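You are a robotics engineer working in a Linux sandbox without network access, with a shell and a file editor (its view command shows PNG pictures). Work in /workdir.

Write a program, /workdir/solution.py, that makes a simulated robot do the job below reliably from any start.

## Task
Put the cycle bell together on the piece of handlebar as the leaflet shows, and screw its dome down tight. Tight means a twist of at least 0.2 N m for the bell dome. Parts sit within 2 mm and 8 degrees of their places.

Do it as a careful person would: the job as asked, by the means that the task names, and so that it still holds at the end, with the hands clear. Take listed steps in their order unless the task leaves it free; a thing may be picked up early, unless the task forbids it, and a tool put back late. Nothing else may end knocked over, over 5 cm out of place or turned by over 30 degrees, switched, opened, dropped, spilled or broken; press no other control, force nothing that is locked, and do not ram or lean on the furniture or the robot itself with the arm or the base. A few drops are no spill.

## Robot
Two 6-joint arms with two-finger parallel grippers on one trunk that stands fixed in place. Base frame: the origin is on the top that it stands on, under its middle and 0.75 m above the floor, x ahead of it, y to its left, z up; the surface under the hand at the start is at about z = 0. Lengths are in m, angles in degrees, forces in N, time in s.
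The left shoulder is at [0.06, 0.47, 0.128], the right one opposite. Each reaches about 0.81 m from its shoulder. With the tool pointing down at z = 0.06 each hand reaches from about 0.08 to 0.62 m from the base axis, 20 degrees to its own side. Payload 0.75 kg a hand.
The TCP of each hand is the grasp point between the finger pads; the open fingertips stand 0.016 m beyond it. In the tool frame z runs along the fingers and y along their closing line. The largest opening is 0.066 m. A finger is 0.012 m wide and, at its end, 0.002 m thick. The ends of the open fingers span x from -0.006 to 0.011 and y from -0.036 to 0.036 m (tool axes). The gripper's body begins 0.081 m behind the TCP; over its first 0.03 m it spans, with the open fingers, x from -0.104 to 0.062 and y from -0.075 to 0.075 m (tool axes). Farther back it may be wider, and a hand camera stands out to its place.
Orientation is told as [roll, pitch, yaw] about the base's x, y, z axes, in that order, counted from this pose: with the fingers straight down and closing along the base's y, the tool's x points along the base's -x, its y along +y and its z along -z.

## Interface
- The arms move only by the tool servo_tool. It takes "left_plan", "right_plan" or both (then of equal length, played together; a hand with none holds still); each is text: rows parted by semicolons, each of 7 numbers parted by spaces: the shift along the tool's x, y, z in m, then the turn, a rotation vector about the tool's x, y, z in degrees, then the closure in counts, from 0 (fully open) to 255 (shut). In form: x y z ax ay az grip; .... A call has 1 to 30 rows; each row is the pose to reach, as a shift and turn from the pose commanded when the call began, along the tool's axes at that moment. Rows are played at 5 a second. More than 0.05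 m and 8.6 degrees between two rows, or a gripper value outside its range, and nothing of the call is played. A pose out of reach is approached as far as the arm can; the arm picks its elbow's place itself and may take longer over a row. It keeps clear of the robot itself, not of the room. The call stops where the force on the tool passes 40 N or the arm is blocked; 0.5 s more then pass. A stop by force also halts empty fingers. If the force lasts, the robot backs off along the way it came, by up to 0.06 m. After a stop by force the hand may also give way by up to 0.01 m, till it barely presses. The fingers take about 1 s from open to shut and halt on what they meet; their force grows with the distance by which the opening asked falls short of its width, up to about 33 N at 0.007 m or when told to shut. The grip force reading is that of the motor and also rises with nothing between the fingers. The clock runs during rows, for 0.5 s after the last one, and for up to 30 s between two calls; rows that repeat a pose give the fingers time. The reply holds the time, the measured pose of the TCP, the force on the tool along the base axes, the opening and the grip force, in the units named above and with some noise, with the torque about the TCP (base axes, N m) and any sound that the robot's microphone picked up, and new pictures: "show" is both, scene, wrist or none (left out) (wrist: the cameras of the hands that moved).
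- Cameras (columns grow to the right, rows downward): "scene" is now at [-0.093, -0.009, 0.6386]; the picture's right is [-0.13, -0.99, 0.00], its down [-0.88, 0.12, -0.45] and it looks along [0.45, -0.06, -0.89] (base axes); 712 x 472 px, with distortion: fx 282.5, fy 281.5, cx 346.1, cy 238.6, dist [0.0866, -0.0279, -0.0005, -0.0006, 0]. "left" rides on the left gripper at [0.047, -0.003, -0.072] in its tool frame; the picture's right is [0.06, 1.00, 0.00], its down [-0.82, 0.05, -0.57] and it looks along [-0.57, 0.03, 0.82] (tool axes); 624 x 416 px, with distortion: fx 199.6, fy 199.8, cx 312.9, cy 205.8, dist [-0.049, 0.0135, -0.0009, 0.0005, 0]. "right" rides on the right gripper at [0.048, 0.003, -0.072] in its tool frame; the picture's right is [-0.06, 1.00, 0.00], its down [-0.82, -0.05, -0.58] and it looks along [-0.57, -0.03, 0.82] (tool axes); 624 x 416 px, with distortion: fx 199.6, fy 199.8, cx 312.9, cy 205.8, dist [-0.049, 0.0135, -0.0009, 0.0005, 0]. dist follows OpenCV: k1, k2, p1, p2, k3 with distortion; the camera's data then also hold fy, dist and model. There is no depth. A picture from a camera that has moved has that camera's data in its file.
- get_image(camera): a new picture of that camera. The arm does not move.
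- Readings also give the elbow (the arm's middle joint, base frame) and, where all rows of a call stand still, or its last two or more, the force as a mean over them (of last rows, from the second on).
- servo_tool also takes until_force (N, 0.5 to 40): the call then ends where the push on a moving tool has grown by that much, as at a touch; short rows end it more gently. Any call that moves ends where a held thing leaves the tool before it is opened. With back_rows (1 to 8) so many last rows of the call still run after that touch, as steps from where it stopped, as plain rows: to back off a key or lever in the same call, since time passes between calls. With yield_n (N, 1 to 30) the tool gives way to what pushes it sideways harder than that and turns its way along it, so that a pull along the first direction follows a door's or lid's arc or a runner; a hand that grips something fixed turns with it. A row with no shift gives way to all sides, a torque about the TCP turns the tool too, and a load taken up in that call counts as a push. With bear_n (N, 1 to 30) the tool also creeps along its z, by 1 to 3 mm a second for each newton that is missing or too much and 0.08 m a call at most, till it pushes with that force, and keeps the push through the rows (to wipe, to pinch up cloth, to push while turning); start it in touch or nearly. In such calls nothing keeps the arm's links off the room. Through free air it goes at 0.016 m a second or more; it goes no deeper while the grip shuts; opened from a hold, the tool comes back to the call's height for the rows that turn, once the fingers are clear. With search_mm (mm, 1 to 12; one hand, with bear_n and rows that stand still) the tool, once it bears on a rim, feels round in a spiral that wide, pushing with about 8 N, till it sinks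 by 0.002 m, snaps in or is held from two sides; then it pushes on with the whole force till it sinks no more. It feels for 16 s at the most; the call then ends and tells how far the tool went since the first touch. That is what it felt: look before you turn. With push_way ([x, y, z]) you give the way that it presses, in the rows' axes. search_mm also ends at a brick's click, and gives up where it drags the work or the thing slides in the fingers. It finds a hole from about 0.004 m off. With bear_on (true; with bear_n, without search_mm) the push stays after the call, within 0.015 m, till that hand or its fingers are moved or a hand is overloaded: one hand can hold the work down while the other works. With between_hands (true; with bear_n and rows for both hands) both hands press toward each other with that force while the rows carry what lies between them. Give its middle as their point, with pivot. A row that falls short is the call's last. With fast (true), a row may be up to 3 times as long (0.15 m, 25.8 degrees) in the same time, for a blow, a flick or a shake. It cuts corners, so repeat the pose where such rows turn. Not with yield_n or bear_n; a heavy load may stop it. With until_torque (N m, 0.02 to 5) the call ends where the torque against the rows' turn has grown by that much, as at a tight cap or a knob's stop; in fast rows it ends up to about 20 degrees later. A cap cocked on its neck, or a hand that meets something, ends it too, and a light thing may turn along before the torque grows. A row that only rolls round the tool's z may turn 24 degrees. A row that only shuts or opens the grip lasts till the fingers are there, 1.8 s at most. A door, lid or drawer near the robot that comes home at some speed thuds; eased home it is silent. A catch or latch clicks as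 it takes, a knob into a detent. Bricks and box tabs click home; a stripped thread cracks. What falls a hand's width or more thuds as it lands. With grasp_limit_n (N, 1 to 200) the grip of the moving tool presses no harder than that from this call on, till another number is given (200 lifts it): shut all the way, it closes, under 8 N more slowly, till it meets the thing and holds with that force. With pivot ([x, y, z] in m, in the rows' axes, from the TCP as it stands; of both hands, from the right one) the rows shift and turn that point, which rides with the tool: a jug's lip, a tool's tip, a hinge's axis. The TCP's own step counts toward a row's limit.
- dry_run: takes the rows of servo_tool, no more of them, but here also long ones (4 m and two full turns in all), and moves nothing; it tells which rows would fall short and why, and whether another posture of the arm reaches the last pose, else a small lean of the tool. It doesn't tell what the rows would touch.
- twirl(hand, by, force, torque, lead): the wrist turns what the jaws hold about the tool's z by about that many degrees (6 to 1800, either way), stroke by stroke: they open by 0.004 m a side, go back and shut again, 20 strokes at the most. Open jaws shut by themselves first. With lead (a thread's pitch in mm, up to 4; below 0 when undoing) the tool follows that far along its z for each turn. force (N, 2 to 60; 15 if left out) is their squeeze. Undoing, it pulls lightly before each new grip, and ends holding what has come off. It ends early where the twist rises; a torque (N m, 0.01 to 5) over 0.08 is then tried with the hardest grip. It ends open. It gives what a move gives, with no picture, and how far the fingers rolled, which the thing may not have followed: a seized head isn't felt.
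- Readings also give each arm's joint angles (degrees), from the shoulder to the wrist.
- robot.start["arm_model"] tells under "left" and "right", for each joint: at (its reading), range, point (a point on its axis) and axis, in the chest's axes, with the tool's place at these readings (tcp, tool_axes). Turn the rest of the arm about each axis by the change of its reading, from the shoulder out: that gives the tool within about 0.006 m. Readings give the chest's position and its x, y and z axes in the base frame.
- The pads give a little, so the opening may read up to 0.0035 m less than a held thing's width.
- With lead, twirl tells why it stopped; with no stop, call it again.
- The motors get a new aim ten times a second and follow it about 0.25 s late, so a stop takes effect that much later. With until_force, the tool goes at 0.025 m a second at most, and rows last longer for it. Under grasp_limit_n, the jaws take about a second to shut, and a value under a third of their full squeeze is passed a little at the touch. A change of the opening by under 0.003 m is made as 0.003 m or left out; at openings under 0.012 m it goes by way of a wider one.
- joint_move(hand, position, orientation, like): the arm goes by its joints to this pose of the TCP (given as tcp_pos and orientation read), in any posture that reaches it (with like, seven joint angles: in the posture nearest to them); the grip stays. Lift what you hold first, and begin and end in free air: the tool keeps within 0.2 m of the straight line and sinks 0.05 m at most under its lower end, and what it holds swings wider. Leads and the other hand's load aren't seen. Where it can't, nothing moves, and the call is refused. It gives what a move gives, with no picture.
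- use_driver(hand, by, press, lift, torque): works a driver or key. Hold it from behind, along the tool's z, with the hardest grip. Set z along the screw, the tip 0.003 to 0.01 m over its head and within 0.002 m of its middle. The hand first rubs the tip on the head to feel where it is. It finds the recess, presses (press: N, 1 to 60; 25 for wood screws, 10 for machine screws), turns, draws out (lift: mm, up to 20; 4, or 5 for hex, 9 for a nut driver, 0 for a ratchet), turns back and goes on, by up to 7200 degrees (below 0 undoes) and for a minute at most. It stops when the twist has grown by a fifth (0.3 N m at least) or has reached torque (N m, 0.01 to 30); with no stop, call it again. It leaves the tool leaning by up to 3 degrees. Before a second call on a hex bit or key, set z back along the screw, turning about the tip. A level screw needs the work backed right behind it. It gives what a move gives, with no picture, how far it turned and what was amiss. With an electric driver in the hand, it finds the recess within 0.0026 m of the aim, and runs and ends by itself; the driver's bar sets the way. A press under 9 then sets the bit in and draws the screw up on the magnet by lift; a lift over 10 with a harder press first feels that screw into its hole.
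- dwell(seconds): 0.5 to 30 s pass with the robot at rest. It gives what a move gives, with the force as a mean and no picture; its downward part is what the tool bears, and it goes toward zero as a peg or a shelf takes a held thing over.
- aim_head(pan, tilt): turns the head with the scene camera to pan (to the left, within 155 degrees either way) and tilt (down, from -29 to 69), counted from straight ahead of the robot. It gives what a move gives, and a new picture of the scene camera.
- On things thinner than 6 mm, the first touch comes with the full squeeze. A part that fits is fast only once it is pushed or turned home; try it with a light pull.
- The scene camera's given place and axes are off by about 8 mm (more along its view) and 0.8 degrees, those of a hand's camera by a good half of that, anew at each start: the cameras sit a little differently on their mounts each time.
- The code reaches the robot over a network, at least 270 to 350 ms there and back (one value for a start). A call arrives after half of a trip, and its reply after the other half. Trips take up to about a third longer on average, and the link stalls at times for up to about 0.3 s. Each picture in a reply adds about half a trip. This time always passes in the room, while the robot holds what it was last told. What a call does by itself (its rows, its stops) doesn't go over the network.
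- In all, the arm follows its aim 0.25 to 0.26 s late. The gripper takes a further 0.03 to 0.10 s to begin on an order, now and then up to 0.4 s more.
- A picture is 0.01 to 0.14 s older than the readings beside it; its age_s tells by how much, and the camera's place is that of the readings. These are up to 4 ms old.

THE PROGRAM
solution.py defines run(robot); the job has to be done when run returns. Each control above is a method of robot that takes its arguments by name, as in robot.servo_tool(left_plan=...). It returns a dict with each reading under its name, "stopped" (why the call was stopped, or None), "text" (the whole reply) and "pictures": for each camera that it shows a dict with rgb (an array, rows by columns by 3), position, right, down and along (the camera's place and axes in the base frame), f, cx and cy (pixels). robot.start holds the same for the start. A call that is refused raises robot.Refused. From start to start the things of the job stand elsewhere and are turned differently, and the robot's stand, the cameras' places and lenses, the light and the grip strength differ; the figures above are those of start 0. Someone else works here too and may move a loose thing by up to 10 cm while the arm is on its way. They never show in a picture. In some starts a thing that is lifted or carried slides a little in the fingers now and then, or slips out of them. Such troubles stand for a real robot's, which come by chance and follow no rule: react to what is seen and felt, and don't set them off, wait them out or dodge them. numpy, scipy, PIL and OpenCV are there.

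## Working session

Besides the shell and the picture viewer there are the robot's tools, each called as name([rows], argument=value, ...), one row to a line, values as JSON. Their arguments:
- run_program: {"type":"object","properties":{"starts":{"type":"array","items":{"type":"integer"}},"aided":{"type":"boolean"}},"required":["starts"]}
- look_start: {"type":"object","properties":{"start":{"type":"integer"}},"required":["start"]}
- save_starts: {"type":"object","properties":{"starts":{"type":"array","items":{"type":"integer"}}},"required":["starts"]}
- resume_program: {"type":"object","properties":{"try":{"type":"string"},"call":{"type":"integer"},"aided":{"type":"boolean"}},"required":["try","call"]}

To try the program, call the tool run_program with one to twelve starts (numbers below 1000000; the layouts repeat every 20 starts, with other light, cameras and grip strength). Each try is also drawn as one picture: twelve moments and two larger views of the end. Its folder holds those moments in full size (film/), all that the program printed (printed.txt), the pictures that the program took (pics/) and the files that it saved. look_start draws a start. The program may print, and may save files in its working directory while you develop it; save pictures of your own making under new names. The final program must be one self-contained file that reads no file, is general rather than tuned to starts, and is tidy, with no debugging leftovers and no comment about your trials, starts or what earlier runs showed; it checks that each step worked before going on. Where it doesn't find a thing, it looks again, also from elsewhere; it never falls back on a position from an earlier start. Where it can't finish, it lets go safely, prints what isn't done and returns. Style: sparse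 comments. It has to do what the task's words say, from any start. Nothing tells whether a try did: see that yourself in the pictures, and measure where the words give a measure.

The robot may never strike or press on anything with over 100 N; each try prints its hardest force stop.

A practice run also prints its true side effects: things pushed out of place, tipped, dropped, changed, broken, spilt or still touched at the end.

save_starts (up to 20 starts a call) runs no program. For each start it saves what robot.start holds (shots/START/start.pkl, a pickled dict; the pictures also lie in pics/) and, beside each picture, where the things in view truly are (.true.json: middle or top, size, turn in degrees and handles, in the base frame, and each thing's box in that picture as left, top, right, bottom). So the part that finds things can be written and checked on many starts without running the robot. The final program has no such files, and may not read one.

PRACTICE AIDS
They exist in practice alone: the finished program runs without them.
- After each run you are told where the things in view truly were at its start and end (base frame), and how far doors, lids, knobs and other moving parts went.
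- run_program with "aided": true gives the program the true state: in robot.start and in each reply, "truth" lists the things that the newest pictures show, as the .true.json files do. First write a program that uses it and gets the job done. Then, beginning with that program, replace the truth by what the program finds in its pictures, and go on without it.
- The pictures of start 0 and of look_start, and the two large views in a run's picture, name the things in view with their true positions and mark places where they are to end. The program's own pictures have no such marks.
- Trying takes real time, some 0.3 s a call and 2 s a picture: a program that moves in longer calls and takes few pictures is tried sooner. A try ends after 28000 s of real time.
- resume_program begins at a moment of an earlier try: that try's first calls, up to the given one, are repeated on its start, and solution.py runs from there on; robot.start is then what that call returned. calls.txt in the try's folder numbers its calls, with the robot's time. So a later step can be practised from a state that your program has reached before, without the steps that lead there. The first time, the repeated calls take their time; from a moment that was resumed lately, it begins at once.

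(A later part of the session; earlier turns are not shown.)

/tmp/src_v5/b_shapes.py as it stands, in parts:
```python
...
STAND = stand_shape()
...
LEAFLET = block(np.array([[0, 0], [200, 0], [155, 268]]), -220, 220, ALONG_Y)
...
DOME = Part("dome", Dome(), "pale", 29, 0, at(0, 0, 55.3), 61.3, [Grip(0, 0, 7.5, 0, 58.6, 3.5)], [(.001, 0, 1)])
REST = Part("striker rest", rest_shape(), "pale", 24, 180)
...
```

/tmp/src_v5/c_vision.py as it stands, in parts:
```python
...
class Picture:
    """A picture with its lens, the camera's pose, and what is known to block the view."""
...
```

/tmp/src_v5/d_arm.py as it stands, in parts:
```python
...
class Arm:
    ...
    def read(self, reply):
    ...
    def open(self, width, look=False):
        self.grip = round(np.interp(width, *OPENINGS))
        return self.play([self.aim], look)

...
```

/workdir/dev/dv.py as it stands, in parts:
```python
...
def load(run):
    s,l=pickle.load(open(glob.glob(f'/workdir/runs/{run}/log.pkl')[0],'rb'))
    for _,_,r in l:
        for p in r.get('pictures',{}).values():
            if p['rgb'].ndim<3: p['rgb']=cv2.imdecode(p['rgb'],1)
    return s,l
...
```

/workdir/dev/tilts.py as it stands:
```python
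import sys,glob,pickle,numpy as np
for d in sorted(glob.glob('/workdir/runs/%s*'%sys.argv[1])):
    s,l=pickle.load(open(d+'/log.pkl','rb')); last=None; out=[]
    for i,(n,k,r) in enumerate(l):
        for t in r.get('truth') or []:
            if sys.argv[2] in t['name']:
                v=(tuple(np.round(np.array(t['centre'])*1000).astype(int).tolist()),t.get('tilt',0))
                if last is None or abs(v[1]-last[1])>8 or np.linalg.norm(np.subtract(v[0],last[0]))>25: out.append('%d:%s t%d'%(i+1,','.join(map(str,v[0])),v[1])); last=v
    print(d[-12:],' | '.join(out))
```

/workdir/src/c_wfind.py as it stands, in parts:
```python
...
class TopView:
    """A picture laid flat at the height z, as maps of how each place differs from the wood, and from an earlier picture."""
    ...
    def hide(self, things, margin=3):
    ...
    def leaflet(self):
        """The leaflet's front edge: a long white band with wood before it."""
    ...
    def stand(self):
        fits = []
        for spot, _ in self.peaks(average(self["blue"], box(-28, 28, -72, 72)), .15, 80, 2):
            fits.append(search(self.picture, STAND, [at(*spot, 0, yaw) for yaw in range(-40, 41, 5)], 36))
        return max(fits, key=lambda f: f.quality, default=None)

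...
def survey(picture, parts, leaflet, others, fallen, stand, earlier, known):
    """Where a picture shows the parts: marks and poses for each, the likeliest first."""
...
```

```bash
cd /workdir; for s in 361 381 401; do echo == $s; awk -F'[][]' '$2>=4 && $2<=27' runs/038_start$s/notes.txt | grep -v "calib\|rest\|dome\|gear\|striker" | cut -c1-170 | head -22; python3 dev/tilts.py 038_start$s lever | head -5 | cut -c1-400; done; echo == 370; awk -F'[][]' '$2>=134 && $2<=240' runs/038_start370/notes.txt | grep "TROUBLE\|STOPPED\|plan\|exam\|sees dome" | cut -c1-200; python3 dev/tilts.py 038_start370 dome | cut -c1-900
```

```text
== 361
[4]   sees thumb lever 0.55 [521.52 -47.17   0.  ] 89.59 0.00 moved inf
[4]  plan right RELAY to tilt 0 8.43 (-24.45, 0, 8, 0, 16.2, 3, 0.5, True, 0) lean -12 open 30.20 costs 1.75 1.02 [124.17   4.96]
[13]   stand [374.32  29.79] 0.75 offsets [-0.    0.11  0.44 -0.47 -0.36  1.53] base [-1.34  0.93]
[15]   sees thumb lever 0.69 [503.13 -47.35  -0.02] 86.82 0.01 moved 4.28
[15]  plan right final 2.75 (0, 0, 7, 180, 8.7, 3, 0.0, False, 0) lean 12 open 22.70 costs 0.76 1.99 [355.34  27.54]
[19]   refit [0. 0. 0.] 0.00 0.00 at [503.13 -47.35  -0.02]
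[19] TROUBLE the thumb lever has moved
[21] ===== assemble thumb lever
[24]   sees thumb lever 0.54 [443.96 -30.44   0.  ] 11.64 0.00 moved 61.54
[24]  plan right final 2.48 (0, 0, 7, 0, 8.7, 3, 0.0, False, 0) lean -12 open 22.70 costs 0.58 1.90 [355.34  27.54]
[27]   sees thumb lever 0.79 [440.66 -30.11  -0.01] 14.98 0.00 moved 3.32
[27]  plan right final 2.48 (0, 0, 7, 0, 8.7, 3, 0.0, False, 0) lean -12 open 22.70 costs 0.57 1.90 [355.34  27.54]
038_start361 1:506,-50,8 t0 | 18:453,-37,8 t0 | 35:351,28,98 t2 | 36:351,26,71 t1
== 381
[4]   sees thumb lever 0.56 [497.84 -40.56   0.  ] 89.47 0.00 moved inf
[4]  plan right final 4.83 (0, 0, 7, 180, 8.7, 3, 0.0, False, 0) lean 12 open 22.70 costs 1.67 2.17 [349.89  34.97]
[13]   stand [374.12  29.72] 1.70 offsets [-0.    0.48 -0.2  -0.32 -0.18  0.49] base [-1.65 -0.58]
[16]   sees thumb lever 0.72 [503.24 -46.27  -0.02] 88.11 0.01 moved 1.54
[16]  plan right final 3.32 (0, 0, 7, 180, 8.7, 3, 0.0, False, 0) lean 12 open 22.70 costs 1.33 1.99 [355.18  27.16]
[18]   refit [-0.1  -0.13 -1.03] -0.19 0.83 at [503.14 -46.39  -1.05]
[19]   refit [-0.29  0.15 -0.84] 0.15 0.81 at [502.84 -46.24  -1.89]
[20]   at [-1.56 -1.32 -2.95] [-5.8, -6.4, 0.7]
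[21]   at [ 0.74 -0.22 -3.06] [-0.3, -0.2, 1.4]
[22]   at [-1.06 -0.51 -3.35] [10.5, 8.6, 2.1]
[23]   at [0.47 0.61 3.55] [-3.8, -4.2, -2.0]
[24]   at [0.46 1.6  1.54] [-4.1, -3.1, 0.7]
[26] TROUBLE the thumb lever is not properly in the fingers
038_start381 1:506,-51,8 t0 | 48:449,-31,108 t14 | 49:366,18,107 t6 | 51:349,25,71 t2
== 401
[4]   sees thumb lever 0.59 [492.86 -33.73   0.  ] 81.63 0.00 moved inf
[4]  plan right final 4.64 (0, 0, 7, 180, 8.7, 3, 0.0, False, 0) lean 12 open 22.70 costs 1.06 2.58 [350.42  38.3 ]
[13]   stand [374.2   30.01] 2.07 offsets [ 0.    0.7  -0.62 -0.24  0.03  0.14] base [-1.73 -1.21]
[16]   sees thumb lever 0.74 [503.05 -45.91  -0.01] 88.44 0.00 moved 5.80
[16]  plan right RELAY to tilt 0 9.43 (0, 0, 7, 160, 8.7, 3, 0.5, False, 0) lean 24 open 22.70 costs 1.96 1.66 [120.04  -0.83]
[18]   refit [ 1.87 -1.28  0.  ] -0.16 0.00 at [504.92 -47.19  -0.  ]
[18] TROUBLE the thumb lever has moved
[20] ===== assemble thumb lever
[23]   sees thumb lever 0.60 [441.91 -35.58  -0.  ] 6.44 0.00 moved 62.01
[23]  plan right final 2.50 (0, 0, 7, 0, 8.7, 3, 0.0, False, 0) lean -12 open 22.70 costs 0.60 1.90 [355.29  27.32]
[26]   sees thumb lever 0.85 [444.91 -37.36  -0.03] 8.40 0.00 moved 3.49
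[26]  plan right final 2.49 (0, 0, 7, 0, 8.7, 3, 0.0, False, 0) lean -12 open 22.70 costs 0.59 1.90 [355.29  27.32]
038_start401 1:506,-51,8 t0 | 18:442,-40,8 t0 | 37:351,27,93 t1 | 42:351,27,61 t1
== 370
[135]   sees dome 0.56 [  14.4  -148.06   -0.01] 1.18 0.00 moved 10.23
[135]  plan right final 0.17 (0, 0, 7.5, 0, 58.6, 3.5, 0, False, 0) lean 0 open 65.60 costs 0.16 0.01 [226.32 -17.92]
[139]   sees dome 0.86 [  18.91 -152.98   -0.22] 0.53 0.00 moved 6.67
[139]  plan right final 0.17 (0, 0, 7.5, 0, 58.6, 3.5, 0, False, 0) lean 0 open 65.60 costs 0.16 0.01 [226.32 -17.92]
[141] TROUBLE the dome has moved
[147]   sees dome 0.55 [-57.81 -87.82   0.  ] -1.62 0.00 moved 100.65
[147]  plan right final 2.33 (0, 0, 7.5, 0, 58.6, 3.5, 0, False, 0) lean 24 open 65.60 costs 1.27 1.06 [226.32 -17.92]
[151]   sees dome 0.63 [-53.85 -95.43  -0.08] -0.65 0.00 moved 8.58
[151]  plan right final 2.29 (0, 0, 7.5, 0, 58.6, 3.5, 0, False, 0) lean 24 open 65.60 costs 1.22 1.06 [226.32 -17.92]
[159] TROUBLE the right hand has no clear way
[172]   sees dome 0.48 [ 115.67 -107.25   28.99] -73.53 179.94 moved 10.72
[175]   sees dome 0.57 [ 121.6  -101.11   -0.05] -3.36 0.00 moved 8.53
[178]   examined 2 0.70 [ 121.89 -100.53   -0.09] -7.95 0.14 -0.16
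[178]  plan right final 1.01 (0, 0, 7.5, 0, 58.6, 3.5, 0, False, 0) lean -12 open 65.60 costs 0.50 0.51 [226.32 -17.92]
[184]   examined 2 0.68 [ 122.11 -100.84   -0.21] -6.82 0.15 -0.28
[184]  plan right final 1.01 (0, 0, 7.5, 0, 58.6, 3.5, 0, False, 0) lean 12 open 65.60 costs 0.50 0.51 [226.32 -17.92]
[193] STOPPED stopped in row 10 (right hand): the held thing left the tool; the commanded pose is now the measured one
[193] TROUBLE the right hand was stopped on its way
[199]   sees dome 0.77 [ 40.93 -66.75  28.97] -166.82 179.94 moved inf
[203]   sees dome 0.77 [ 43.9  -69.84  29.11] 138.71 179.94 moved 4.29
[209]   examined 2 0.86 [ 44.88 -70.31  28.62] 125.91 179.50 -0.37
[209]  plan right RELAY to tilt 49 43.47 (0, 0, 7.5, 0, 58.6, 3.5, 0, False, 0) lean -132 open 65.60 costs 2.71 35.73 [ 129.67 -142.7 ]
[231]   sees dome 0.73 [ 148.32 -155.06   -0.08] 1.48 0.00 moved 23.72
[233]   examined 2 0.72 [ 149.23 -155.31   -0.07] -5.49 0.14 -0.13
[233]  plan right final 1.03 (0, 0, 7.5, 0, 58.6, 3.5, 0, False, 0) lean -12 open 65.60 costs 0.52 0.51 [226.32 -17.92]
[240]   examined 2 0.71 [ 149.62 -155.32   -0.07] -8.32 0.06 -0.10
[240]  plan right final 1.03 (0, 0, 7.5, 0, 58.6, 3.5, 0, False, 0) lean -12 open 65.60 costs 0.52 0.51 [226.32 -17.92]
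038_start370 1:15,-151,15 t0 | 141:-57,-91,15 t0 | 161:12,-186,76 t21 | 162:55,-227,68 t30 | 163:103,-130,82 t7 | 164:121,-101,32 t1 | 193:41,-67,15 t180 | 221:95,-133,98 t124 | 222:115,-140,116 t46 | 223:115,-140,79 t46 | 227:145,-155,15 t0 | 249:226,-18,100 t0 | 253:226,-16,74 t1
```

```bash
cd /workdir; python3 dev/final.py && python3 -m py_compile solution.py && cp solution.py dev/final_v6.py; md5sum solution.py
```

```text
unused ['__getitem__']
attrs once []
1786 lines; over 140: 0 over 130: 1 over 120: 44
5d04d09673c991cdf068c2cb42640cb3  solution.py
```

run_program(starts=[3100,3101,3102,3103,3104,3105,3106,3107,3108,3109])

```text
start 3100: the program ran to its end; ended at 616 s after 237 calls; force stops 0; side effects: none; picture: runs/039_start3100/film.png
truly, at the start (base frame, m): red thumb lever middle [0.385, 0.186, 0.008], turned -175.0 degrees; cream gear wheel middle [0.201, 0.15, 0.005], turned 69.0 degrees; blue gear bridge middle [0.416, -0.118, 0.003], turned -88.0 degrees; bell striker middle [0.354, -0.156, 0.011], turned -21.0 degrees; bell dome middle [0.306, 0.148, 0.015], turned -46.0 degrees; striker rest middle [0.335, -0.23, 0.01], turned -90.0 degrees; bell leaflet middle [0.644, -0.034, 0.133], turned -92.0 degrees; scrap tray middle [0.37, 0.52, 0.013], turned -90.0 degrees
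truly, at the end (base frame, m): red thumb lever middle [0.351, -0.023, 0.054], turned -88.0 degrees; bell dome middle [0.375, -0.02, 0.068], turned -91.0 degrees; striker rest middle [0.335, -0.23, 0.01], turned -90.0 degrees; scrap tray middle [0.37, 0.52, 0.013], turned -90.0 degrees; new seal middle [0.28, 0.6, 0.007], turned -90.0 degrees; cracked seal middle [0.465, 0.59, 0.007], turned -90.0 degrees
Trouble: the thumb lever has moved.
The bell is together; its dome took a twist of 0.45 N m.

start 3101: the program ran to its end; ended at 603 s after 227 calls; force stops 0; side effects: none; picture: runs/039_start3101/film.png
truly, at the start (base frame, m): red thumb lever middle [0.506, -0.051, 0.008], turned 2.0 degrees; cream gear wheel middle [0.32, 0.238, 0.005], turned 69.0 degrees; blue gear bridge middle [0.446, 0.026, 0.003], turned -48.0 degrees; bell striker middle [0.495, 0.073, 0.011], turned 44.0 degrees; bell dome middle [0.277, -0.063, 0.015], turned -24.0 degrees; striker rest middle [0.335, -0.18, 0.01], turned -90.0 degrees; bell leaflet middle [0.646, 0.118, 0.133], turned -91.0 degrees
truly, at the end (base frame, m): red thumb lever middle [0.351, 0.027, 0.054], turned -87.0 degrees; bell dome middle [0.375, 0.03, 0.068], turned 20.0 degrees; striker rest middle [0.335, -0.18, 0.01], turned -90.0 degrees; scrap tray middle [0.37, 0.57, 0.013], turned -90.0 degrees; new seal middle [0.28, 0.65, 0.007], turned -90.0 degrees; cracked seal middle [0.465, 0.64, 0.007], turned -90.0 degrees; bell leaflet middle [0.646, 0.118, 0.133], turned -91.0 degrees
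The bell is together; its dome took a twist of 0.46 N m.

start 3102: the program ran to its end; ended at 585 s after 220 calls; force stops 0; side effects: none; picture: runs/039_start3102/film.png
truly, at the start (base frame, m): red thumb lever middle [0.184, 0.078, 0.008], turned 133.0 degrees; cream gear wheel middle [0.404, 0.088, 0.005], turned -111.0 degrees; blue gear bridge middle [0.253, -0.1, 0.003], turned -110.0 degrees; bell striker middle [0.344, 0.172, 0.011], turned 21.0 degrees; bell dome middle [0.331, -0.267, 0.015], turned 38.0 degrees; striker rest middle [0.285, -0.18, 0.01], turned -90.0 degrees; bell leaflet middle [0.531, 0.069, 0.133], turned -91.0 degrees
truly, at the end (base frame, m): red thumb lever middle [0.301, 0.027, 0.054], turned -90.0 degrees; bell dome middle [0.325, 0.03, 0.068], turned 64.0 degrees; scrap tray middle [0.32, 0.57, 0.013], turned -90.0 degrees; striker rest middle [0.285, -0.18, 0.01], turned -90.0 degrees; cracked seal middle [0.415, 0.64, 0.007], turned -90.0 degrees; new seal middle [0.23, 0.65, 0.007], turned -90.0 degrees; bell leaflet middle [0.531, 0.069, 0.133], turned -91.0 degrees
The bell is together; its dome took a twist of 0.44 N m.

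start 3103: the program ran to its end; ended at 593 s after 223 calls; force stops 0; side effects: none; picture: runs/039_start3103/film.png
truly, at the start (base frame, m): red thumb lever middle [0.26, 0.124, 0.008], turned -165.0 degrees; cream gear wheel middle [0.311, 0.085, 0.005], turned -25.0 degrees; blue gear bridge middle [0.193, -0.028, 0.003], turned -32.0 degrees; bell striker middle [0.213, -0.149, 0.011], turned -153.0 degrees; bell dome middle [0.123, -0.173, 0.015], turned 127.0 degrees; striker rest middle [0.235, -0.23, 0.01], turned -90.0 degrees; bell leaflet middle [0.52, -0.078, 0.133], turned -89.0 degrees
truly, at the end (base frame, m): red thumb lever middle [0.251, -0.023, 0.054], turned -87.0 degrees; bell dome middle [0.275, -0.02, 0.068], turned 89.0 degrees; scrap tray middle [0.27, 0.52, 0.013], turned -90.0 degrees; striker rest middle [0.235, -0.23, 0.01], turned -90.0 degrees; cracked seal middle [0.365, 0.59, 0.007], turned -90.0 degrees; new seal middle [0.18, 0.6, 0.007], turned -90.0 degrees; bell leaflet middle [0.52, -0.078, 0.133], turned -89.0 degrees; pump leaflet middle [0.539, 0.71, 0.133], turned -90.0 degrees
The bell is together; its dome took a twist of 0.47 N m.

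start 3104: the program ran to its end; ended at 703 s after 278 calls; force stops 0; side effects: none; picture: runs/039_start3104/film.png
truly, at the start (base frame, m): red thumb lever middle [0.274, 0.089, 0.008], turned 63.0 degrees; cream gear wheel middle [0.481, -0.018, 0.005], turned 26.0 degrees; blue gear bridge middle [0.441, -0.083, 0.003], turned -78.0 degrees; bell striker middle [0.485, 0.083, 0.011], turned 27.0 degrees; bell dome middle [0.214, -0.072, 0.015], turned 37.0 degrees; striker rest middle [0.335, -0.18, 0.01], turned -90.0 degrees; bell leaflet middle [0.644, 0.005, 0.133], turned -90.0 degrees
truly, at the end (base frame, m): red thumb lever middle [0.351, 0.027, 0.054], turned -90.0 degrees; bell dome middle [0.375, 0.03, 0.068], turned 18.0 degrees; striker rest middle [0.335, -0.18, 0.01], turned -90.0 degrees; scrap tray middle [0.37, 0.57, 0.013], turned -90.0 degrees; new seal middle [0.28, 0.65, 0.007], turned -90.0 degrees; cracked seal middle [0.465, 0.64, 0.007], turned -90.0 degrees
Trouble: the thumb lever has moved.
The bell is together; its dome took a twist of 0.52 N m.

start 3105: the program ran to its end; ended at 665 s after 252 calls; force stops 0; side effects: none; picture: runs/039_start3105/film.png
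truly, at the start (base frame, m): red thumb lever middle [0.407, 0.059, 0.008], turned -5.0 degrees; cream gear wheel middle [0.24, 0.069, 0.005], turned -100.0 degrees; blue gear bridge middle [0.362, -0.057, 0.003], turned -71.0 degrees; bell striker middle [0.423, -0.075, 0.011], turned -3.0 degrees; bell dome middle [0.134, 0.086, 0.015], turned -131.0 degrees; striker rest middle [0.285, -0.18, 0.01], turned -90.0 degrees; bell leaflet middle [0.566, -0.061, 0.133], turned -91.0 degrees
truly, at the end (base frame, m): red thumb lever middle [0.301, 0.027, 0.054], turned -87.0 degrees; bell dome middle [0.325, 0.03, 0.068], turned -124.0 degrees; scrap tray middle [0.32, 0.57, 0.013], turned -90.0 degrees; striker rest middle [0.285, -0.18, 0.01], turned -90.0 degrees; cracked seal middle [0.415, 0.64, 0.007], turned -90.0 degrees; new seal middle [0.23, 0.65, 0.007], turned -90.0 degrees; bell leaflet middle [0.566, -0.061, 0.133], turned -91.0 degrees
Trouble: the thumb lever has moved.
The bell is together; its dome took a twist of 0.48 N m.

start 3106: the program ran to its end; ended at 592 s after 228 calls; force stops 0; side effects: none; picture: runs/039_start3106/film.png
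truly, at the start (base frame, m): red thumb lever middle [0.358, -0.091, 0.008], turned -4.0 degrees; cream gear wheel middle [0.15, 0.075, 0.005], turned -156.0 degrees; blue gear bridge middle [0.358, -0.215, 0.003], turned -75.0 degrees; bell striker middle [0.087, -0.058, 0.011], turned -83.0 degrees; bell dome middle [0.347, -0.306, 0.015], turned -140.0 degrees; scrap tray middle [0.27, 0.47, 0.013], turned -90.0 degrees; cracked seal middle [0.365, 0.54, 0.007], turned -90.0 degrees; striker rest middle [0.235, -0.28, 0.01], turned -90.0 degrees; new seal middle [0.18, 0.55, 0.007], turned -90.0 degrees; pump leaflet middle [0.539, 0.66, 0.133], turned -90.0 degrees; bell leaflet middle [0.533, -0.052, 0.133], turned -87.0 degrees
truly, at the end (base frame, m): red thumb lever middle [0.251, -0.073, 0.054], turned -90.0 degrees; bell dome middle [0.275, -0.07, 0.068], turned -116.0 degrees; scrap tray middle [0.27, 0.47, 0.013], turned -90.0 degrees; striker rest middle [0.235, -0.28, 0.01], turned -90.0 degrees; cracked seal middle [0.365, 0.54, 0.007], turned -90.0 degrees; new seal middle [0.18, 0.55, 0.007], turned -90.0 degrees; pump leaflet middle [0.539, 0.66, 0.133], turned -90.0 degrees; bell leaflet middle [0.533, -0.052, 0.133], turned -87.0 degrees
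Trouble: the dome has moved.
The bell is together; its dome took a twist of 0.53 N m.

start 3107: the program ran to its end; ended at 2767 s after 605 calls; force stops 0; side effects: none; picture: runs/039_start3107/film.png
truly, at the start (base frame, m): red thumb lever middle [0.449, 0.249, 0.008], turned -163.0 degrees; cream gear wheel middle [0.256, 0.14, 0.005], turned 74.0 degrees; blue gear bridge middle [0.462, -0.124, 0.003], turned -80.0 degrees; bell striker middle [0.391, -0.257, 0.011], turned -129.0 degrees; bell dome middle [0.276, -0.029, 0.015], turned -173.0 degrees; striker rest middle [0.335, -0.18, 0.01], turned -90.0 degrees; bell leaflet middle [0.629, -0.027, 0.133], turned -93.0 degrees
truly, at the end (base frame, m): red thumb lever middle [0.351, 0.027, 0.054], turned -90.0 degrees; cream gear wheel middle [0.375, 0.015, 0.051], turned 62.0 degrees; blue gear bridge middle [0.365, 0.021, 0.06], turned -34.0 degrees; bell striker middle [0.409, 0.016, 0.008], turned 19.0 degrees; bell dome middle [0.276, -0.029, 0.015], turned -173.0 degrees; striker rest middle [0.335, -0.18, 0.01], turned -90.0 degrees; scrap tray middle [0.37, 0.57, 0.013], turned -90.0 degrees; new seal middle [0.28, 0.65, 0.007], turned -90.0 degrees; cracked seal middle [0.465, 0.64, 0.007], turned -90.0 degrees
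Trouble: the gear wheel has moved.
Trouble: the right hand was stopped on its way.
Trouble: the striker was not found.
Trouble: the striker is not where it was seen.
Trouble: the striker is not where it was seen.
Trouble: the striker was not found.
Trouble: the striker is not where it was seen.
Trouble: the striker is not where it was seen.
Trouble: the striker was not found.
Trouble: the striker is not where it was seen.
Trouble: the striker was not found.
Trouble: the striker was not found.
Trouble: the striker is not where it was seen.
Trouble: the striker is not where it was seen.
Trouble: the striker was not found.
Not done: put on the striker; put on the dome; screw the dome tight; see that all sits straight.

start 3108: the program ran to its end; ended at 674 s after 248 calls; force stops 0; side effects: none; picture: runs/039_start3108/film.png
truly, at the start (base frame, m): red thumb lever middle [0.258, 0.02, 0.008], turned 115.0 degrees; cream gear wheel middle [0.475, -0.019, 0.005], turned -16.0 degrees; blue gear bridge middle [0.324, 0.011, 0.003], turned -93.0 degrees; bell striker middle [0.477, 0.025, 0.011], turned -151.0 degrees; bell dome middle [0.385, 0.163, 0.015], turned -40.0 degrees; striker rest middle [0.335, -0.18, 0.01], turned -90.0 degrees; bell leaflet middle [0.637, -0.006, 0.133], turned -88.0 degrees
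truly, at the end (base frame, m): red thumb lever middle [0.351, 0.027, 0.054], turned -88.0 degrees; bell dome middle [0.375, 0.03, 0.068], turned -73.0 degrees; striker rest middle [0.335, -0.18, 0.01], turned -90.0 degrees; scrap tray middle [0.37, 0.57, 0.013], turned -90.0 degrees; new seal middle [0.28, 0.65, 0.007], turned -90.0 degrees; cracked seal middle [0.465, 0.64, 0.007], turned -90.0 degrees
The bell is together; its dome took a twist of 0.56 N m.

start 3109: the program ran to its end; ended at 655 s after 250 calls; force stops 0; side effects: none; picture: runs/039_start3109/film.png
truly, at the start (base frame, m): red thumb lever middle [0.452, 0.127, 0.008], turned 49.0 degrees; cream gear wheel middle [0.464, -0.07, 0.005], turned -43.0 degrees; blue gear bridge middle [0.338, -0.165, 0.003], turned -62.0 degrees; bell striker middle [0.276, 0.014, 0.011], turned -61.0 degrees; bell dome middle [0.216, -0.076, 0.015], turned 40.0 degrees; striker rest middle [0.335, -0.23, 0.01], turned -90.0 degrees; bell leaflet middle [0.639, -0.02, 0.133], turned -90.0 degrees
truly, at the end (base frame, m): red thumb lever middle [0.351, -0.023, 0.054], turned -90.0 degrees; cream gear wheel middle [0.375, -0.035, 0.051], turned 168.0 degrees; bell striker middle [0.375, -0.02, 0.06], turned -90.0 degrees; bell dome middle [0.375, -0.02, 0.068], turned 20.0 degrees; striker rest middle [0.335, -0.23, 0.01], turned -90.0 degrees; scrap tray middle [0.37, 0.52, 0.013], turned -90.0 degrees; new seal middle [0.28, 0.6, 0.007], turned -90.0 degrees; cracked seal middle [0.465, 0.59, 0.007], turned -90.0 degrees
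The bell is together; its dome took a twist of 0.52 N m.
```

run_program(starts=[4210,4211,4212,4213,4214,4215,4216,4217,4218,4219])

```text
start 4210: the program ran to its end; ended at 638 s after 238 calls; force stops 0; side effects: none; picture: runs/040_start4210/film.png
truly, at the start (base frame, m): red thumb lever middle [0.188, -0.147, 0.008], turned 41.0 degrees; cream gear wheel middle [0.275, 0.183, 0.005], turned -119.0 degrees; blue gear bridge middle [0.242, -0.107, 0.003], turned -71.0 degrees; bell striker middle [0.284, -0.038, 0.011], turned 38.0 degrees; bell dome middle [0.015, -0.151, 0.015], turned 100.0 degrees; bell leaflet middle [0.449, -0.011, 0.133], turned -90.0 degrees; striker rest middle [0.185, -0.23, 0.01], turned -90.0 degrees
truly, at the end (base frame, m): red thumb lever middle [0.201, -0.023, 0.054], turned -92.0 degrees; bell dome middle [0.225, -0.02, 0.068], turned 103.0 degrees; scrap tray middle [0.22, 0.52, 0.013], turned -90.0 degrees; striker rest middle [0.185, -0.23, 0.01], turned -90.0 degrees; cracked seal middle [0.315, 0.59, 0.007], turned -90.0 degrees; new seal middle [0.13, 0.6, 0.007], turned -90.0 degrees; pump leaflet middle [0.489, 0.71, 0.133], turned -90.0 degrees; bell leaflet middle [0.449, -0.011, 0.133], turned -90.0 degrees
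The bell is together; its dome took a twist of 0.50 N m.

start 4211: the program ran to its end; ended at 607 s after 223 calls; force stops 0; side effects: none; picture: runs/040_start4211/film.png
truly, at the start (base frame, m): red thumb lever middle [0.261, 0.229, 0.008], turned -62.0 degrees; cream gear wheel middle [0.211, -0.118, 0.005], turned 39.0 degrees; blue gear bridge middle [0.285, -0.017, 0.003], turned -107.0 degrees; bell striker middle [0.172, 0.095, 0.011], turned 82.0 degrees; bell dome middle [0.021, 0.147, 0.015], turned 39.0 degrees; bell leaflet middle [0.463, 0.069, 0.133], turned -94.0 degrees; striker rest middle [0.185, -0.18, 0.01], turned -90.0 degrees; scrap tray middle [0.22, 0.57, 0.013], turned -90.0 degrees; cracked seal middle [0.315, 0.64, 0.007], turned -90.0 degrees
truly, at the end (base frame, m): red thumb lever middle [0.201, 0.027, 0.054], turned -89.0 degrees; bell dome middle [0.225, 0.03, 0.068], turned 144.0 degrees; scrap tray middle [0.22, 0.57, 0.013], turned -90.0 degrees; striker rest middle [0.185, -0.18, 0.01], turned -90.0 degrees; cracked seal middle [0.315, 0.64, 0.007], turned -90.0 degrees; bell leaflet middle [0.463, 0.069, 0.133], turned -94.0 degrees; new seal middle [0.13, 0.65, 0.007], turned -90.0 degrees; pump leaflet middle [0.489, 0.76, 0.133], turned -90.0 degrees
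The bell is together; its dome took a twist of 0.50 N m.

start 4212: the program ran to its end; ended at 574 s after 216 calls; force stops 0; side effects: none; picture: runs/040_start4212/film.png
truly, at the start (base frame, m): red thumb lever middle [0.215, -0.029, 0.008], turned 91.0 degrees; cream gear wheel middle [0.39, -0.005, 0.005], turned 101.0 degrees; blue gear bridge middle [0.267, -0.139, 0.003], turned -63.0 degrees; bell striker middle [0.395, -0.084, 0.011], turned -66.0 degrees; bell dome middle [0.402, 0.09, 0.015], turned -25.0 degrees; striker rest middle [0.285, -0.23, 0.01], turned -90.0 degrees; bell leaflet middle [0.589, -0.02, 0.133], turned -90.0 degrees
truly, at the end (base frame, m): red thumb lever middle [0.301, -0.023, 0.054], turned -89.0 degrees; bell dome middle [0.325, -0.02, 0.068], turned 49.0 degrees; scrap tray middle [0.32, 0.52, 0.013], turned -90.0 degrees; striker rest middle [0.285, -0.23, 0.01], turned -90.0 degrees; cracked seal middle [0.415, 0.59, 0.007], turned -90.0 degrees; new seal middle [0.23, 0.6, 0.007], turned -90.0 degrees; bell leaflet middle [0.589, -0.02, 0.133], turned -90.0 degrees; pump leaflet middle [0.589, 0.71, 0.133], turned -90.0 degrees
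The bell is together; its dome took a twist of 0.47 N m.

start 4213: the program ran to its end; ended at 567 s after 218 calls; force stops 0; side effects: none; picture: runs/040_start4213/film.png
truly, at the start (base frame, m): red thumb lever middle [0.159, 0.106, 0.008], turned 138.0 degrees; cream gear wheel middle [0.444, -0.174, 0.005], turned 77.0 degrees; blue gear bridge middle [0.389, 0.03, 0.003], turned -108.0 degrees; bell striker middle [0.417, 0.165, 0.011], turned -159.0 degrees; bell dome middle [0.255, -0.043, 0.015], turned 49.0 degrees; striker rest middle [0.285, -0.18, 0.01], turned -90.0 degrees; bell leaflet middle [0.591, 0.036, 0.133], turned -88.0 degrees
truly, at the end (base frame, m): red thumb lever middle [0.301, 0.027, 0.054], turned -88.0 degrees; bell dome middle [0.325, 0.03, 0.068], turned 98.0 degrees; scrap tray middle [0.32, 0.57, 0.013], turned -90.0 degrees; striker rest middle [0.285, -0.18, 0.01], turned -90.0 degrees; cracked seal middle [0.415, 0.64, 0.007], turned -90.0 degrees; new seal middle [0.23, 0.65, 0.007], turned -90.0 degrees; bell leaflet middle [0.591, 0.036, 0.133], turned -88.0 degrees
The bell is together; its dome took a twist of 0.52 N m.

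start 4214: the program ran to its end; ended at 558 s after 209 calls; force stops 0; side effects: none; picture: runs/040_start4214/film.png
truly, at the start (base frame, m): red thumb lever middle [0.208, 0.094, 0.008], turned 70.0 degrees; cream gear wheel middle [0.259, -0.054, 0.005], turned -124.0 degrees; blue gear bridge middle [0.365, -0.125, 0.003], turned -66.0 degrees; bell striker middle [0.277, 0.08, 0.011], turned -120.0 degrees; bell dome middle [0.438, -0.051, 0.015], turned -29.0 degrees; striker rest middle [0.285, -0.28, 0.01], turned -90.0 degrees; bell leaflet middle [0.589, -0.07, 0.133], turned -90.0 degrees; scrap tray middle [0.32, 0.47, 0.013], turned -90.0 degrees
truly, at the end (base frame, m): red thumb lever middle [0.301, -0.073, 0.054], turned -88.0 degrees; cream gear wheel middle [0.325, -0.085, 0.051], turned 13.0 degrees; blue gear bridge middle [0.315, -0.078, 0.06], turned 146.0 degrees; bell striker middle [0.325, -0.07, 0.06], turned -90.0 degrees; bell dome middle [0.325, -0.07, 0.068], turned -142.0 degrees; scrap tray middle [0.32, 0.47, 0.013], turned -90.0 degrees; striker rest middle [0.285, -0.28, 0.01], turned -90.0 degrees; cracked seal middle [0.415, 0.54, 0.007], turned -90.0 degrees; new seal middle [0.23, 0.55, 0.007], turned -90.0 degrees; pump leaflet middle [0.589, 0.66, 0.133], turned -90.0 degrees; bell leaflet middle [0.589, -0.07, 0.133], turned -90.0 degrees
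The bell is together; its dome took a twist of 0.52 N m.

start 4215: the program ran to its end; ended at 614 s after 222 calls; force stops 0; side effects: none; picture: runs/040_start4215/film.png
truly, at the start (base frame, m): red thumb lever middle [0.197, 0.239, 0.008], turned 91.0 degrees; cream gear wheel middle [0.376, 0.107, 0.005], turned -125.0 degrees; blue gear bridge middle [0.302, -0.082, 0.003], turned -53.0 degrees; bell striker middle [0.237, -0.067, 0.011], turned -18.0 degrees; bell dome middle [0.205, 0.065, 0.015], turned -12.0 degrees; bell leaflet middle [0.529, 0.093, 0.133], turned -89.0 degrees; striker rest middle [0.285, -0.18, 0.01], turned -90.0 degrees
truly, at the end (base frame, m): red thumb lever middle [0.301, 0.027, 0.054], turned -86.0 degrees; bell dome middle [0.325, 0.03, 0.068], turned -9.0 degrees; scrap tray middle [0.32, 0.57, 0.013], turned -90.0 degrees; striker rest middle [0.285, -0.18, 0.01], turned -90.0 degrees; bell leaflet middle [0.529, 0.093, 0.133], turned -89.0 degrees; cracked seal middle [0.415, 0.64, 0.007], turned -90.0 degrees; new seal middle [0.23, 0.65, 0.007], turned -90.0 degrees
Trouble: the gear wheel has moved.
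The bell is together; its dome took a twist of 0.52 N m.

start 4216: the program ran to its end; ended at 663 s after 246 calls; force stops 0; side effects: pump leaflet was pushed out of place; picture: runs/040_start4216/film.png
truly, at the start (base frame, m): red thumb lever middle [0.506, -0.072, 0.008], turned -60.0 degrees; cream gear wheel middle [0.369, 0.156, 0.005], turned -79.0 degrees; blue gear bridge middle [0.3, -0.229, 0.003], turned -44.0 degrees; bell striker middle [0.168, -0.172, 0.011], turned 10.0 degrees; bell dome middle [0.143, -0.06, 0.015], turned 23.0 degrees; striker rest middle [0.335, -0.33, 0.01], turned -90.0 degrees; bell leaflet middle [0.649, -0.205, 0.133], turned -90.0 degrees
truly, at the end (base frame, m): red thumb lever middle [0.351, -0.123, 0.054], turned -89.0 degrees; bell dome middle [0.375, -0.12, 0.068], turned -35.0 degrees; striker rest middle [0.335, -0.33, 0.01], turned -90.0 degrees; scrap tray middle [0.37, 0.42, 0.013], turned -90.0 degrees; new seal middle [0.28, 0.5, 0.007], turned -90.0 degrees; cracked seal middle [0.465, 0.49, 0.007], turned -90.0 degrees; bell leaflet middle [0.649, -0.205, 0.133], turned -90.0 degrees
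Trouble: the dome has moved.
The bell is together; its dome took a twist of 0.49 N m.

start 4217: the program ran to its end; ended at 603 s after 225 calls; force stops 0; side effects: none; picture: runs/040_start4217/film.png
truly, at the start (base frame, m): red thumb lever middle [0.295, 0.053, 0.008], turned 45.0 degrees; cream gear wheel middle [0.402, 0.064, 0.005], turned -6.0 degrees; blue gear bridge middle [0.38, -0.158, 0.003], turned -61.0 degrees; bell striker middle [0.31, 0.123, 0.011], turned -73.0 degrees; bell dome middle [0.265, -0.042, 0.015], turned 156.0 degrees; striker rest middle [0.335, -0.23, 0.01], turned -90.0 degrees; bell leaflet middle [0.595, -0.141, 0.133], turned -102.0 degrees
truly, at the end (base frame, m): red thumb lever middle [0.351, -0.023, 0.054], turned -86.0 degrees; cream gear wheel middle [0.375, -0.035, 0.051], turned 30.0 degrees; blue gear bridge middle [0.366, -0.028, 0.06], turned -34.0 degrees; bell striker middle [0.375, -0.02, 0.06], turned 90.0 degrees; bell dome middle [0.375, -0.02, 0.068], turned 138.0 degrees; striker rest middle [0.335, -0.23, 0.01], turned -90.0 degrees; scrap tray middle [0.37, 0.52, 0.013], turned -90.0 degrees; new seal middle [0.28, 0.6, 0.007], turned -90.0 degrees; cracked seal middle [0.465, 0.59, 0.007], turned -90.0 degrees; bell leaflet middle [0.595, -0.141, 0.133], turned -102.0 degrees
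The bell is together; its dome took a twist of 0.63 N m.

start 4218: the program ran to its end; ended at 633 s after 231 calls; force stops 0; side effects: none; picture: runs/040_start4218/film.png
truly, at the start (base frame, m): red thumb lever middle [0.346, -0.049, 0.008], turned 93.0 degrees; cream gear wheel middle [0.237, -0.126, 0.005], turned 178.0 degrees; blue gear bridge middle [0.214, -0.076, 0.003], turned -42.0 degrees; bell striker middle [0.166, 0.066, 0.011], turned 144.0 degrees; bell dome middle [0.092, -0.154, 0.015], turned 158.0 degrees; bell leaflet middle [0.499, 0.048, 0.133], turned -95.0 degrees; striker rest middle [0.235, -0.18, 0.01], turned -90.0 degrees
truly, at the end (base frame, m): red thumb lever middle [0.251, 0.027, 0.054], turned -91.0 degrees; bell dome middle [0.275, 0.03, 0.068], turned 155.0 degrees; scrap tray middle [0.27, 0.57, 0.013], turned -90.0 degrees; striker rest middle [0.235, -0.18, 0.01], turned -90.0 degrees; cracked seal middle [0.365, 0.64, 0.007], turned -90.0 degrees; bell leaflet middle [0.499, 0.048, 0.133], turned -95.0 degrees; new seal middle [0.18, 0.65, 0.007], turned -90.0 degrees
Trouble: the thumb lever has moved.
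The bell is together; its dome took a twist of 0.60 N m.

start 4219: the program ran to its end; ended at 645 s after 236 calls; force stops 0; side effects: none; picture: runs/040_start4219/film.png
truly, at the start (base frame, m): red thumb lever middle [0.316, 0.211, 0.008], turned -61.0 degrees; cream gear wheel middle [0.063, 0.082, 0.005], turned -28.0 degrees; blue gear bridge middle [0.217, -0.094, 0.003], turned -45.0 degrees; bell striker middle [0.37, -0.141, 0.011], turned 34.0 degrees; bell dome middle [0.164, 0.213, 0.015], turned 149.0 degrees; bell leaflet middle [0.467, 0.108, 0.133], turned -91.0 degrees; striker rest middle [0.185, -0.18, 0.01], turned -90.0 degrees; scrap tray middle [0.22, 0.57, 0.013], turned -90.0 degrees
truly, at the end (base frame, m): red thumb lever middle [0.201, 0.027, 0.054], turned -88.0 degrees; bell dome middle [0.225, 0.03, 0.068], turned 138.0 degrees; scrap tray middle [0.22, 0.57, 0.013], turned -90.0 degrees; striker rest middle [0.185, -0.18, 0.01], turned -90.0 degrees; cracked seal middle [0.315, 0.64, 0.007], turned -90.0 degrees; bell leaflet middle [0.467, 0.108, 0.133], turned -91.0 degrees; new seal middle [0.13, 0.65, 0.007], turned -90.0 degrees; pump leaflet middle [0.488, 0.76, 0.133], turned -90.0 degrees
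The bell is together; its dome took a twist of 0.55 N m.
```

```bash
cd /workdir; md5sum solution.py; ls runs/040_start4216/film | tr '\n' ' '; ls runs/040_start4216/pics | grep scene.png | tr '\n' ' '
```

```text
5d04d09673c991cdf068c2cb42640cb3  solution.py
00_0s.png 01_17s.png 02_64s.png 03_89s.png 04_129s.png 05_169s.png 06_235s.png 07_295s.png 08_388s.png 09_478s.png 10_627s.png 11_663s.png 000_scene.png 004_scene.png 005_scene.png 050_scene.png 097_scene.png 140_scene.png 169_scene.png 191_scene.png 
```

View /workdir/runs/040_start4216/film.png

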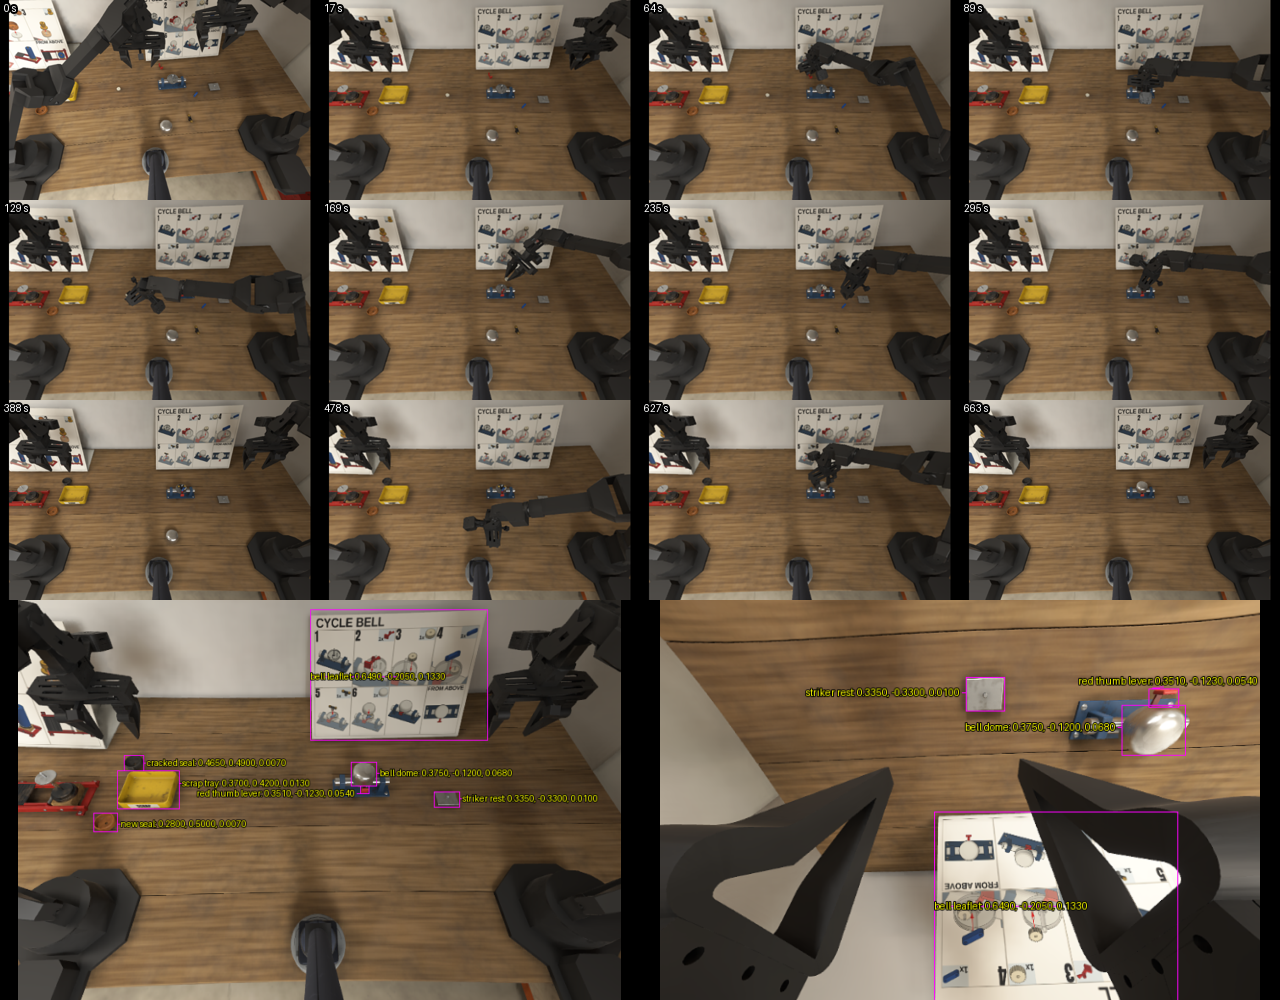

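```bash
cd /workdir/runs/040_start4216; ls pics | grep png | awk -F_ '$1>=165 && $1<=215' | tr '\n' ' '; echo; sed -n 130,175p calls.txt | awk '{printf "%s:%s%s ",$1,$2,($4=="servo_tool"?"":$4)}'; python3 - <<'E'
import cv2,numpy as np,glob
fs=sorted(f for f in glob.glob('pics/*.png') if 169<=int(f[5:8])<=197)[:12]
ims=[cv2.resize(cv2.imread(f),(416,277)) for f in fs]
for im,f in zip(ims,fs): cv2.putText(im,f[5:],(5,20),0,.6,(0,255,0),2)
ims+=[ims[0]*0]*(12-len(ims))
cv2.imwrite('/tmp/b4216.png',np.vstack([np.hstack(ims[i:i+3]) for i in range(0,12,3)]))
E
```

```text
167_right.png 169_scene.png 170_left.png 171_left.png 172_left.png 174_left.png 175_left.png 178_left.png 179_left.png 182_left.png 184_left.png 187_left.png 191_scene.png 194_right.png 196_right.png 197_right.png 203_right.png 204_right.png 206_right.png 207_right.png 208_right.png 209_right.png 210_right.png 
130:374.9 131:378.1 132:379.6 133:382.0 134:387.0 135:388.3aim_head 136:392.8 137:394.4 138:396.2 139:401.7 140:403.9 141:408.6 142:414.0 143:415.9 144:420.3 145:422.1 146:427.2 147:431.1 148:434.1 149:439.0 150:441.8 151:445.0 152:446.4 153:449.1 154:452.3 155:453.6aim_head 156:458.2 157:463.1 158:464.6 159:468.3 160:471.2 161:473.5 162:476.1 163:478.0 164:479.8 165:481.0 166:483.0 167:485.3 168:490.8 169:492.3 170:495.6 171:499.2 172:501.4 173:505.9 174:507.5 175:508.7 
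```

View /tmp/b4216.png

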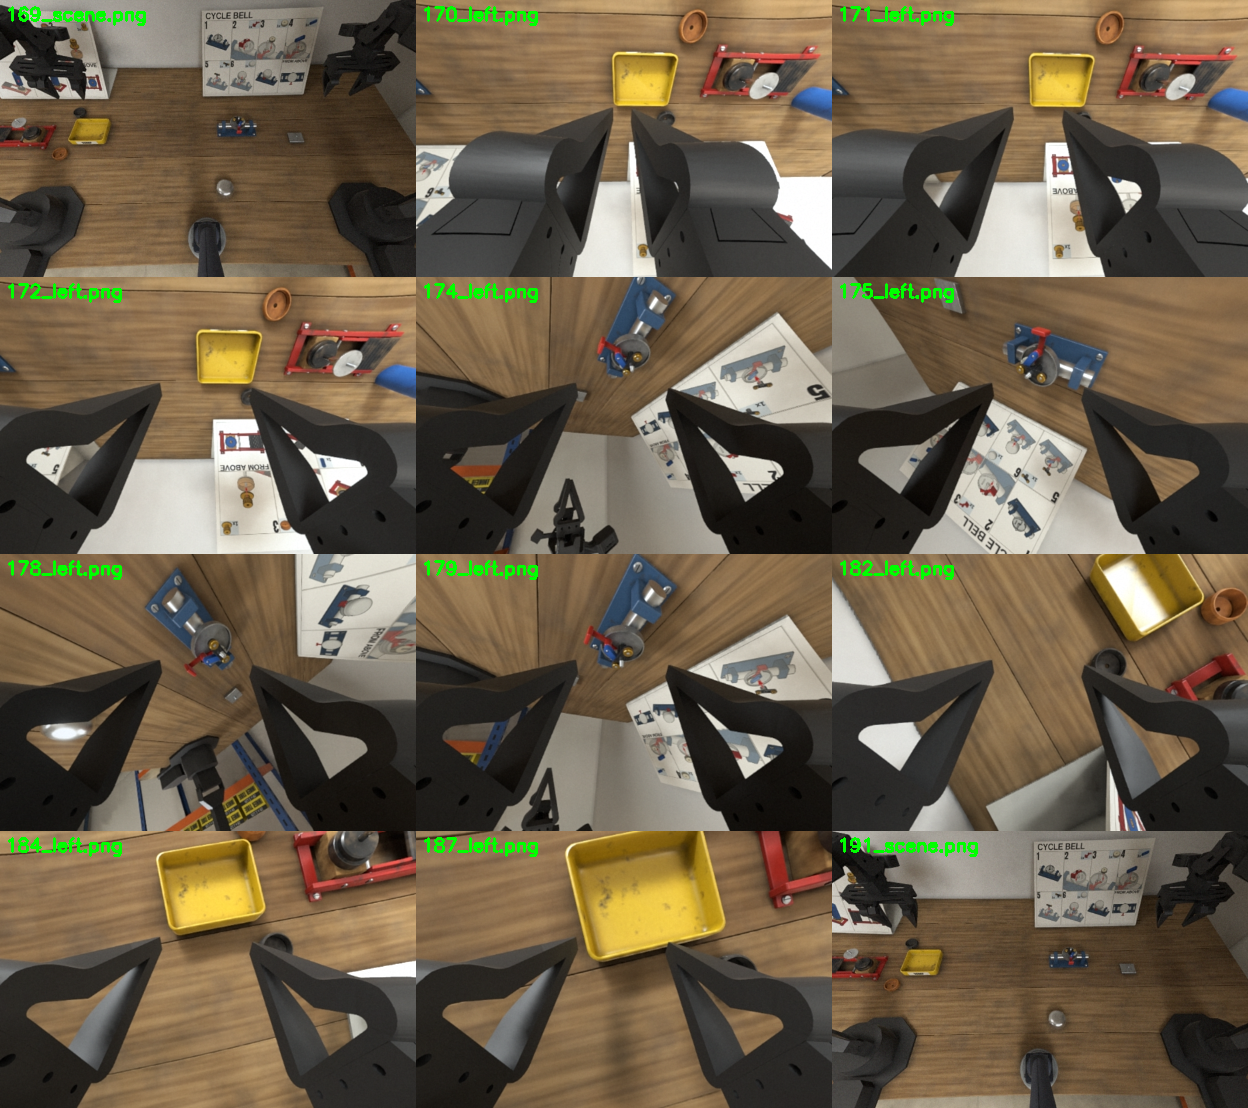

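```bash
cd /workdir; cat runs/040_start4216/pics/169_scene.json | head -c 700; echo; cat > /tmp/pj.py <<'E'
exec(open('/workdir/dev/dv.py').read())
def picfile(f):
    d=json.load(open(f+'.json')); d['rgb']=cv2.imread(f+'.png')[...,::-1]; return Picture(d)
E
cat > /tmp/s1.py <<'E'
exec(open('/tmp/pj.py').read())
for n in ('005','050','097','140','169','191'):
    p=picfile(f'runs/040_start4216/pics/{n}_scene'); v=TopView(p); L=v.leaflet()
    if n=='005': v.hide([(LEAFLET,L)],7); st=v.stand().pose
    print(n,p.rgb.mean().round(),[(round(float(m),2),q[:2,3].round().tolist()) for m,q in survey(p,[DOME,REST],L,[(STAND,st)],set(),st,None,{})[DOME]])
E
python3 /tmp/s1.py; cd runs/039_start3107; ls pics | grep -c png; ls pics | grep scene.png | tr '\n' ' '
```

```text
{"position": [-0.0855, -0.0001, 0.6452], "right": [-0.0012, -1.0, 0.0], "down": [-0.8472, 0.001, -0.5312], "along": [0.5312, -0.0007, -0.8472], "f": 356.0, "cx": 346.1, "cy": 238.6, "fy": 354.7, "dist": [0.0866, -0.0279, -0.0005, -0.0006, 0], "model": "radial", "age_s": 0.027}
005 81.0 [(0.36, [142.0, -77.0]), (0.34, [541.0, 423.0]), (0.33, [660.0, 410.0])]
050 81.0 [(0.53, [147.0, -71.0]), (0.31, [660.0, 410.0]), (0.25, [540.0, 411.0])]
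097 81.0 [(0.5, [146.0, -71.0]), (0.36, [544.0, 411.0]), (0.3, [660.0, 410.0])]
140 81.0 [(0.46, [146.0, -72.0]), (0.39, [530.0, 419.0]), (0.35, [661.0, 410.0])]
169 81.0 [(0.45, [146.0, -70.0]), (0.35, [541.0, 423.0]), (0.32, [660.0, 411.0])]
191 81.0 [(0.31, [140.0, -79.0]), (0.22, [677.0, 396.0])]
270
000_scene.png 003_scene.png 004_scene.png 061_scene.png 071_scene.png 102_scene.png 160_scene.png 181_scene.png 236_scene.png 237_scene.png 238_scene.png 239_scene.png 252_scene.png 302_scene.png 303_scene.png 309_scene.png 358_scene.png 359_scene.png 360_scene.png 361_scene.png 371_scene.png 381_scene.png 429_scene.png 430_scene.png 431_scene.png 432_scene.png 443_scene.png 491_scene.png 492_scene.png 493_scene.png 494_scene.png 542_scene.png 543_scene.png 544_scene.png 545_scene.png 557_scene.png 604_scene.png 605_scene.png 615_scene.png 662_scene.png 663_scene.png 664_scene.png 
```

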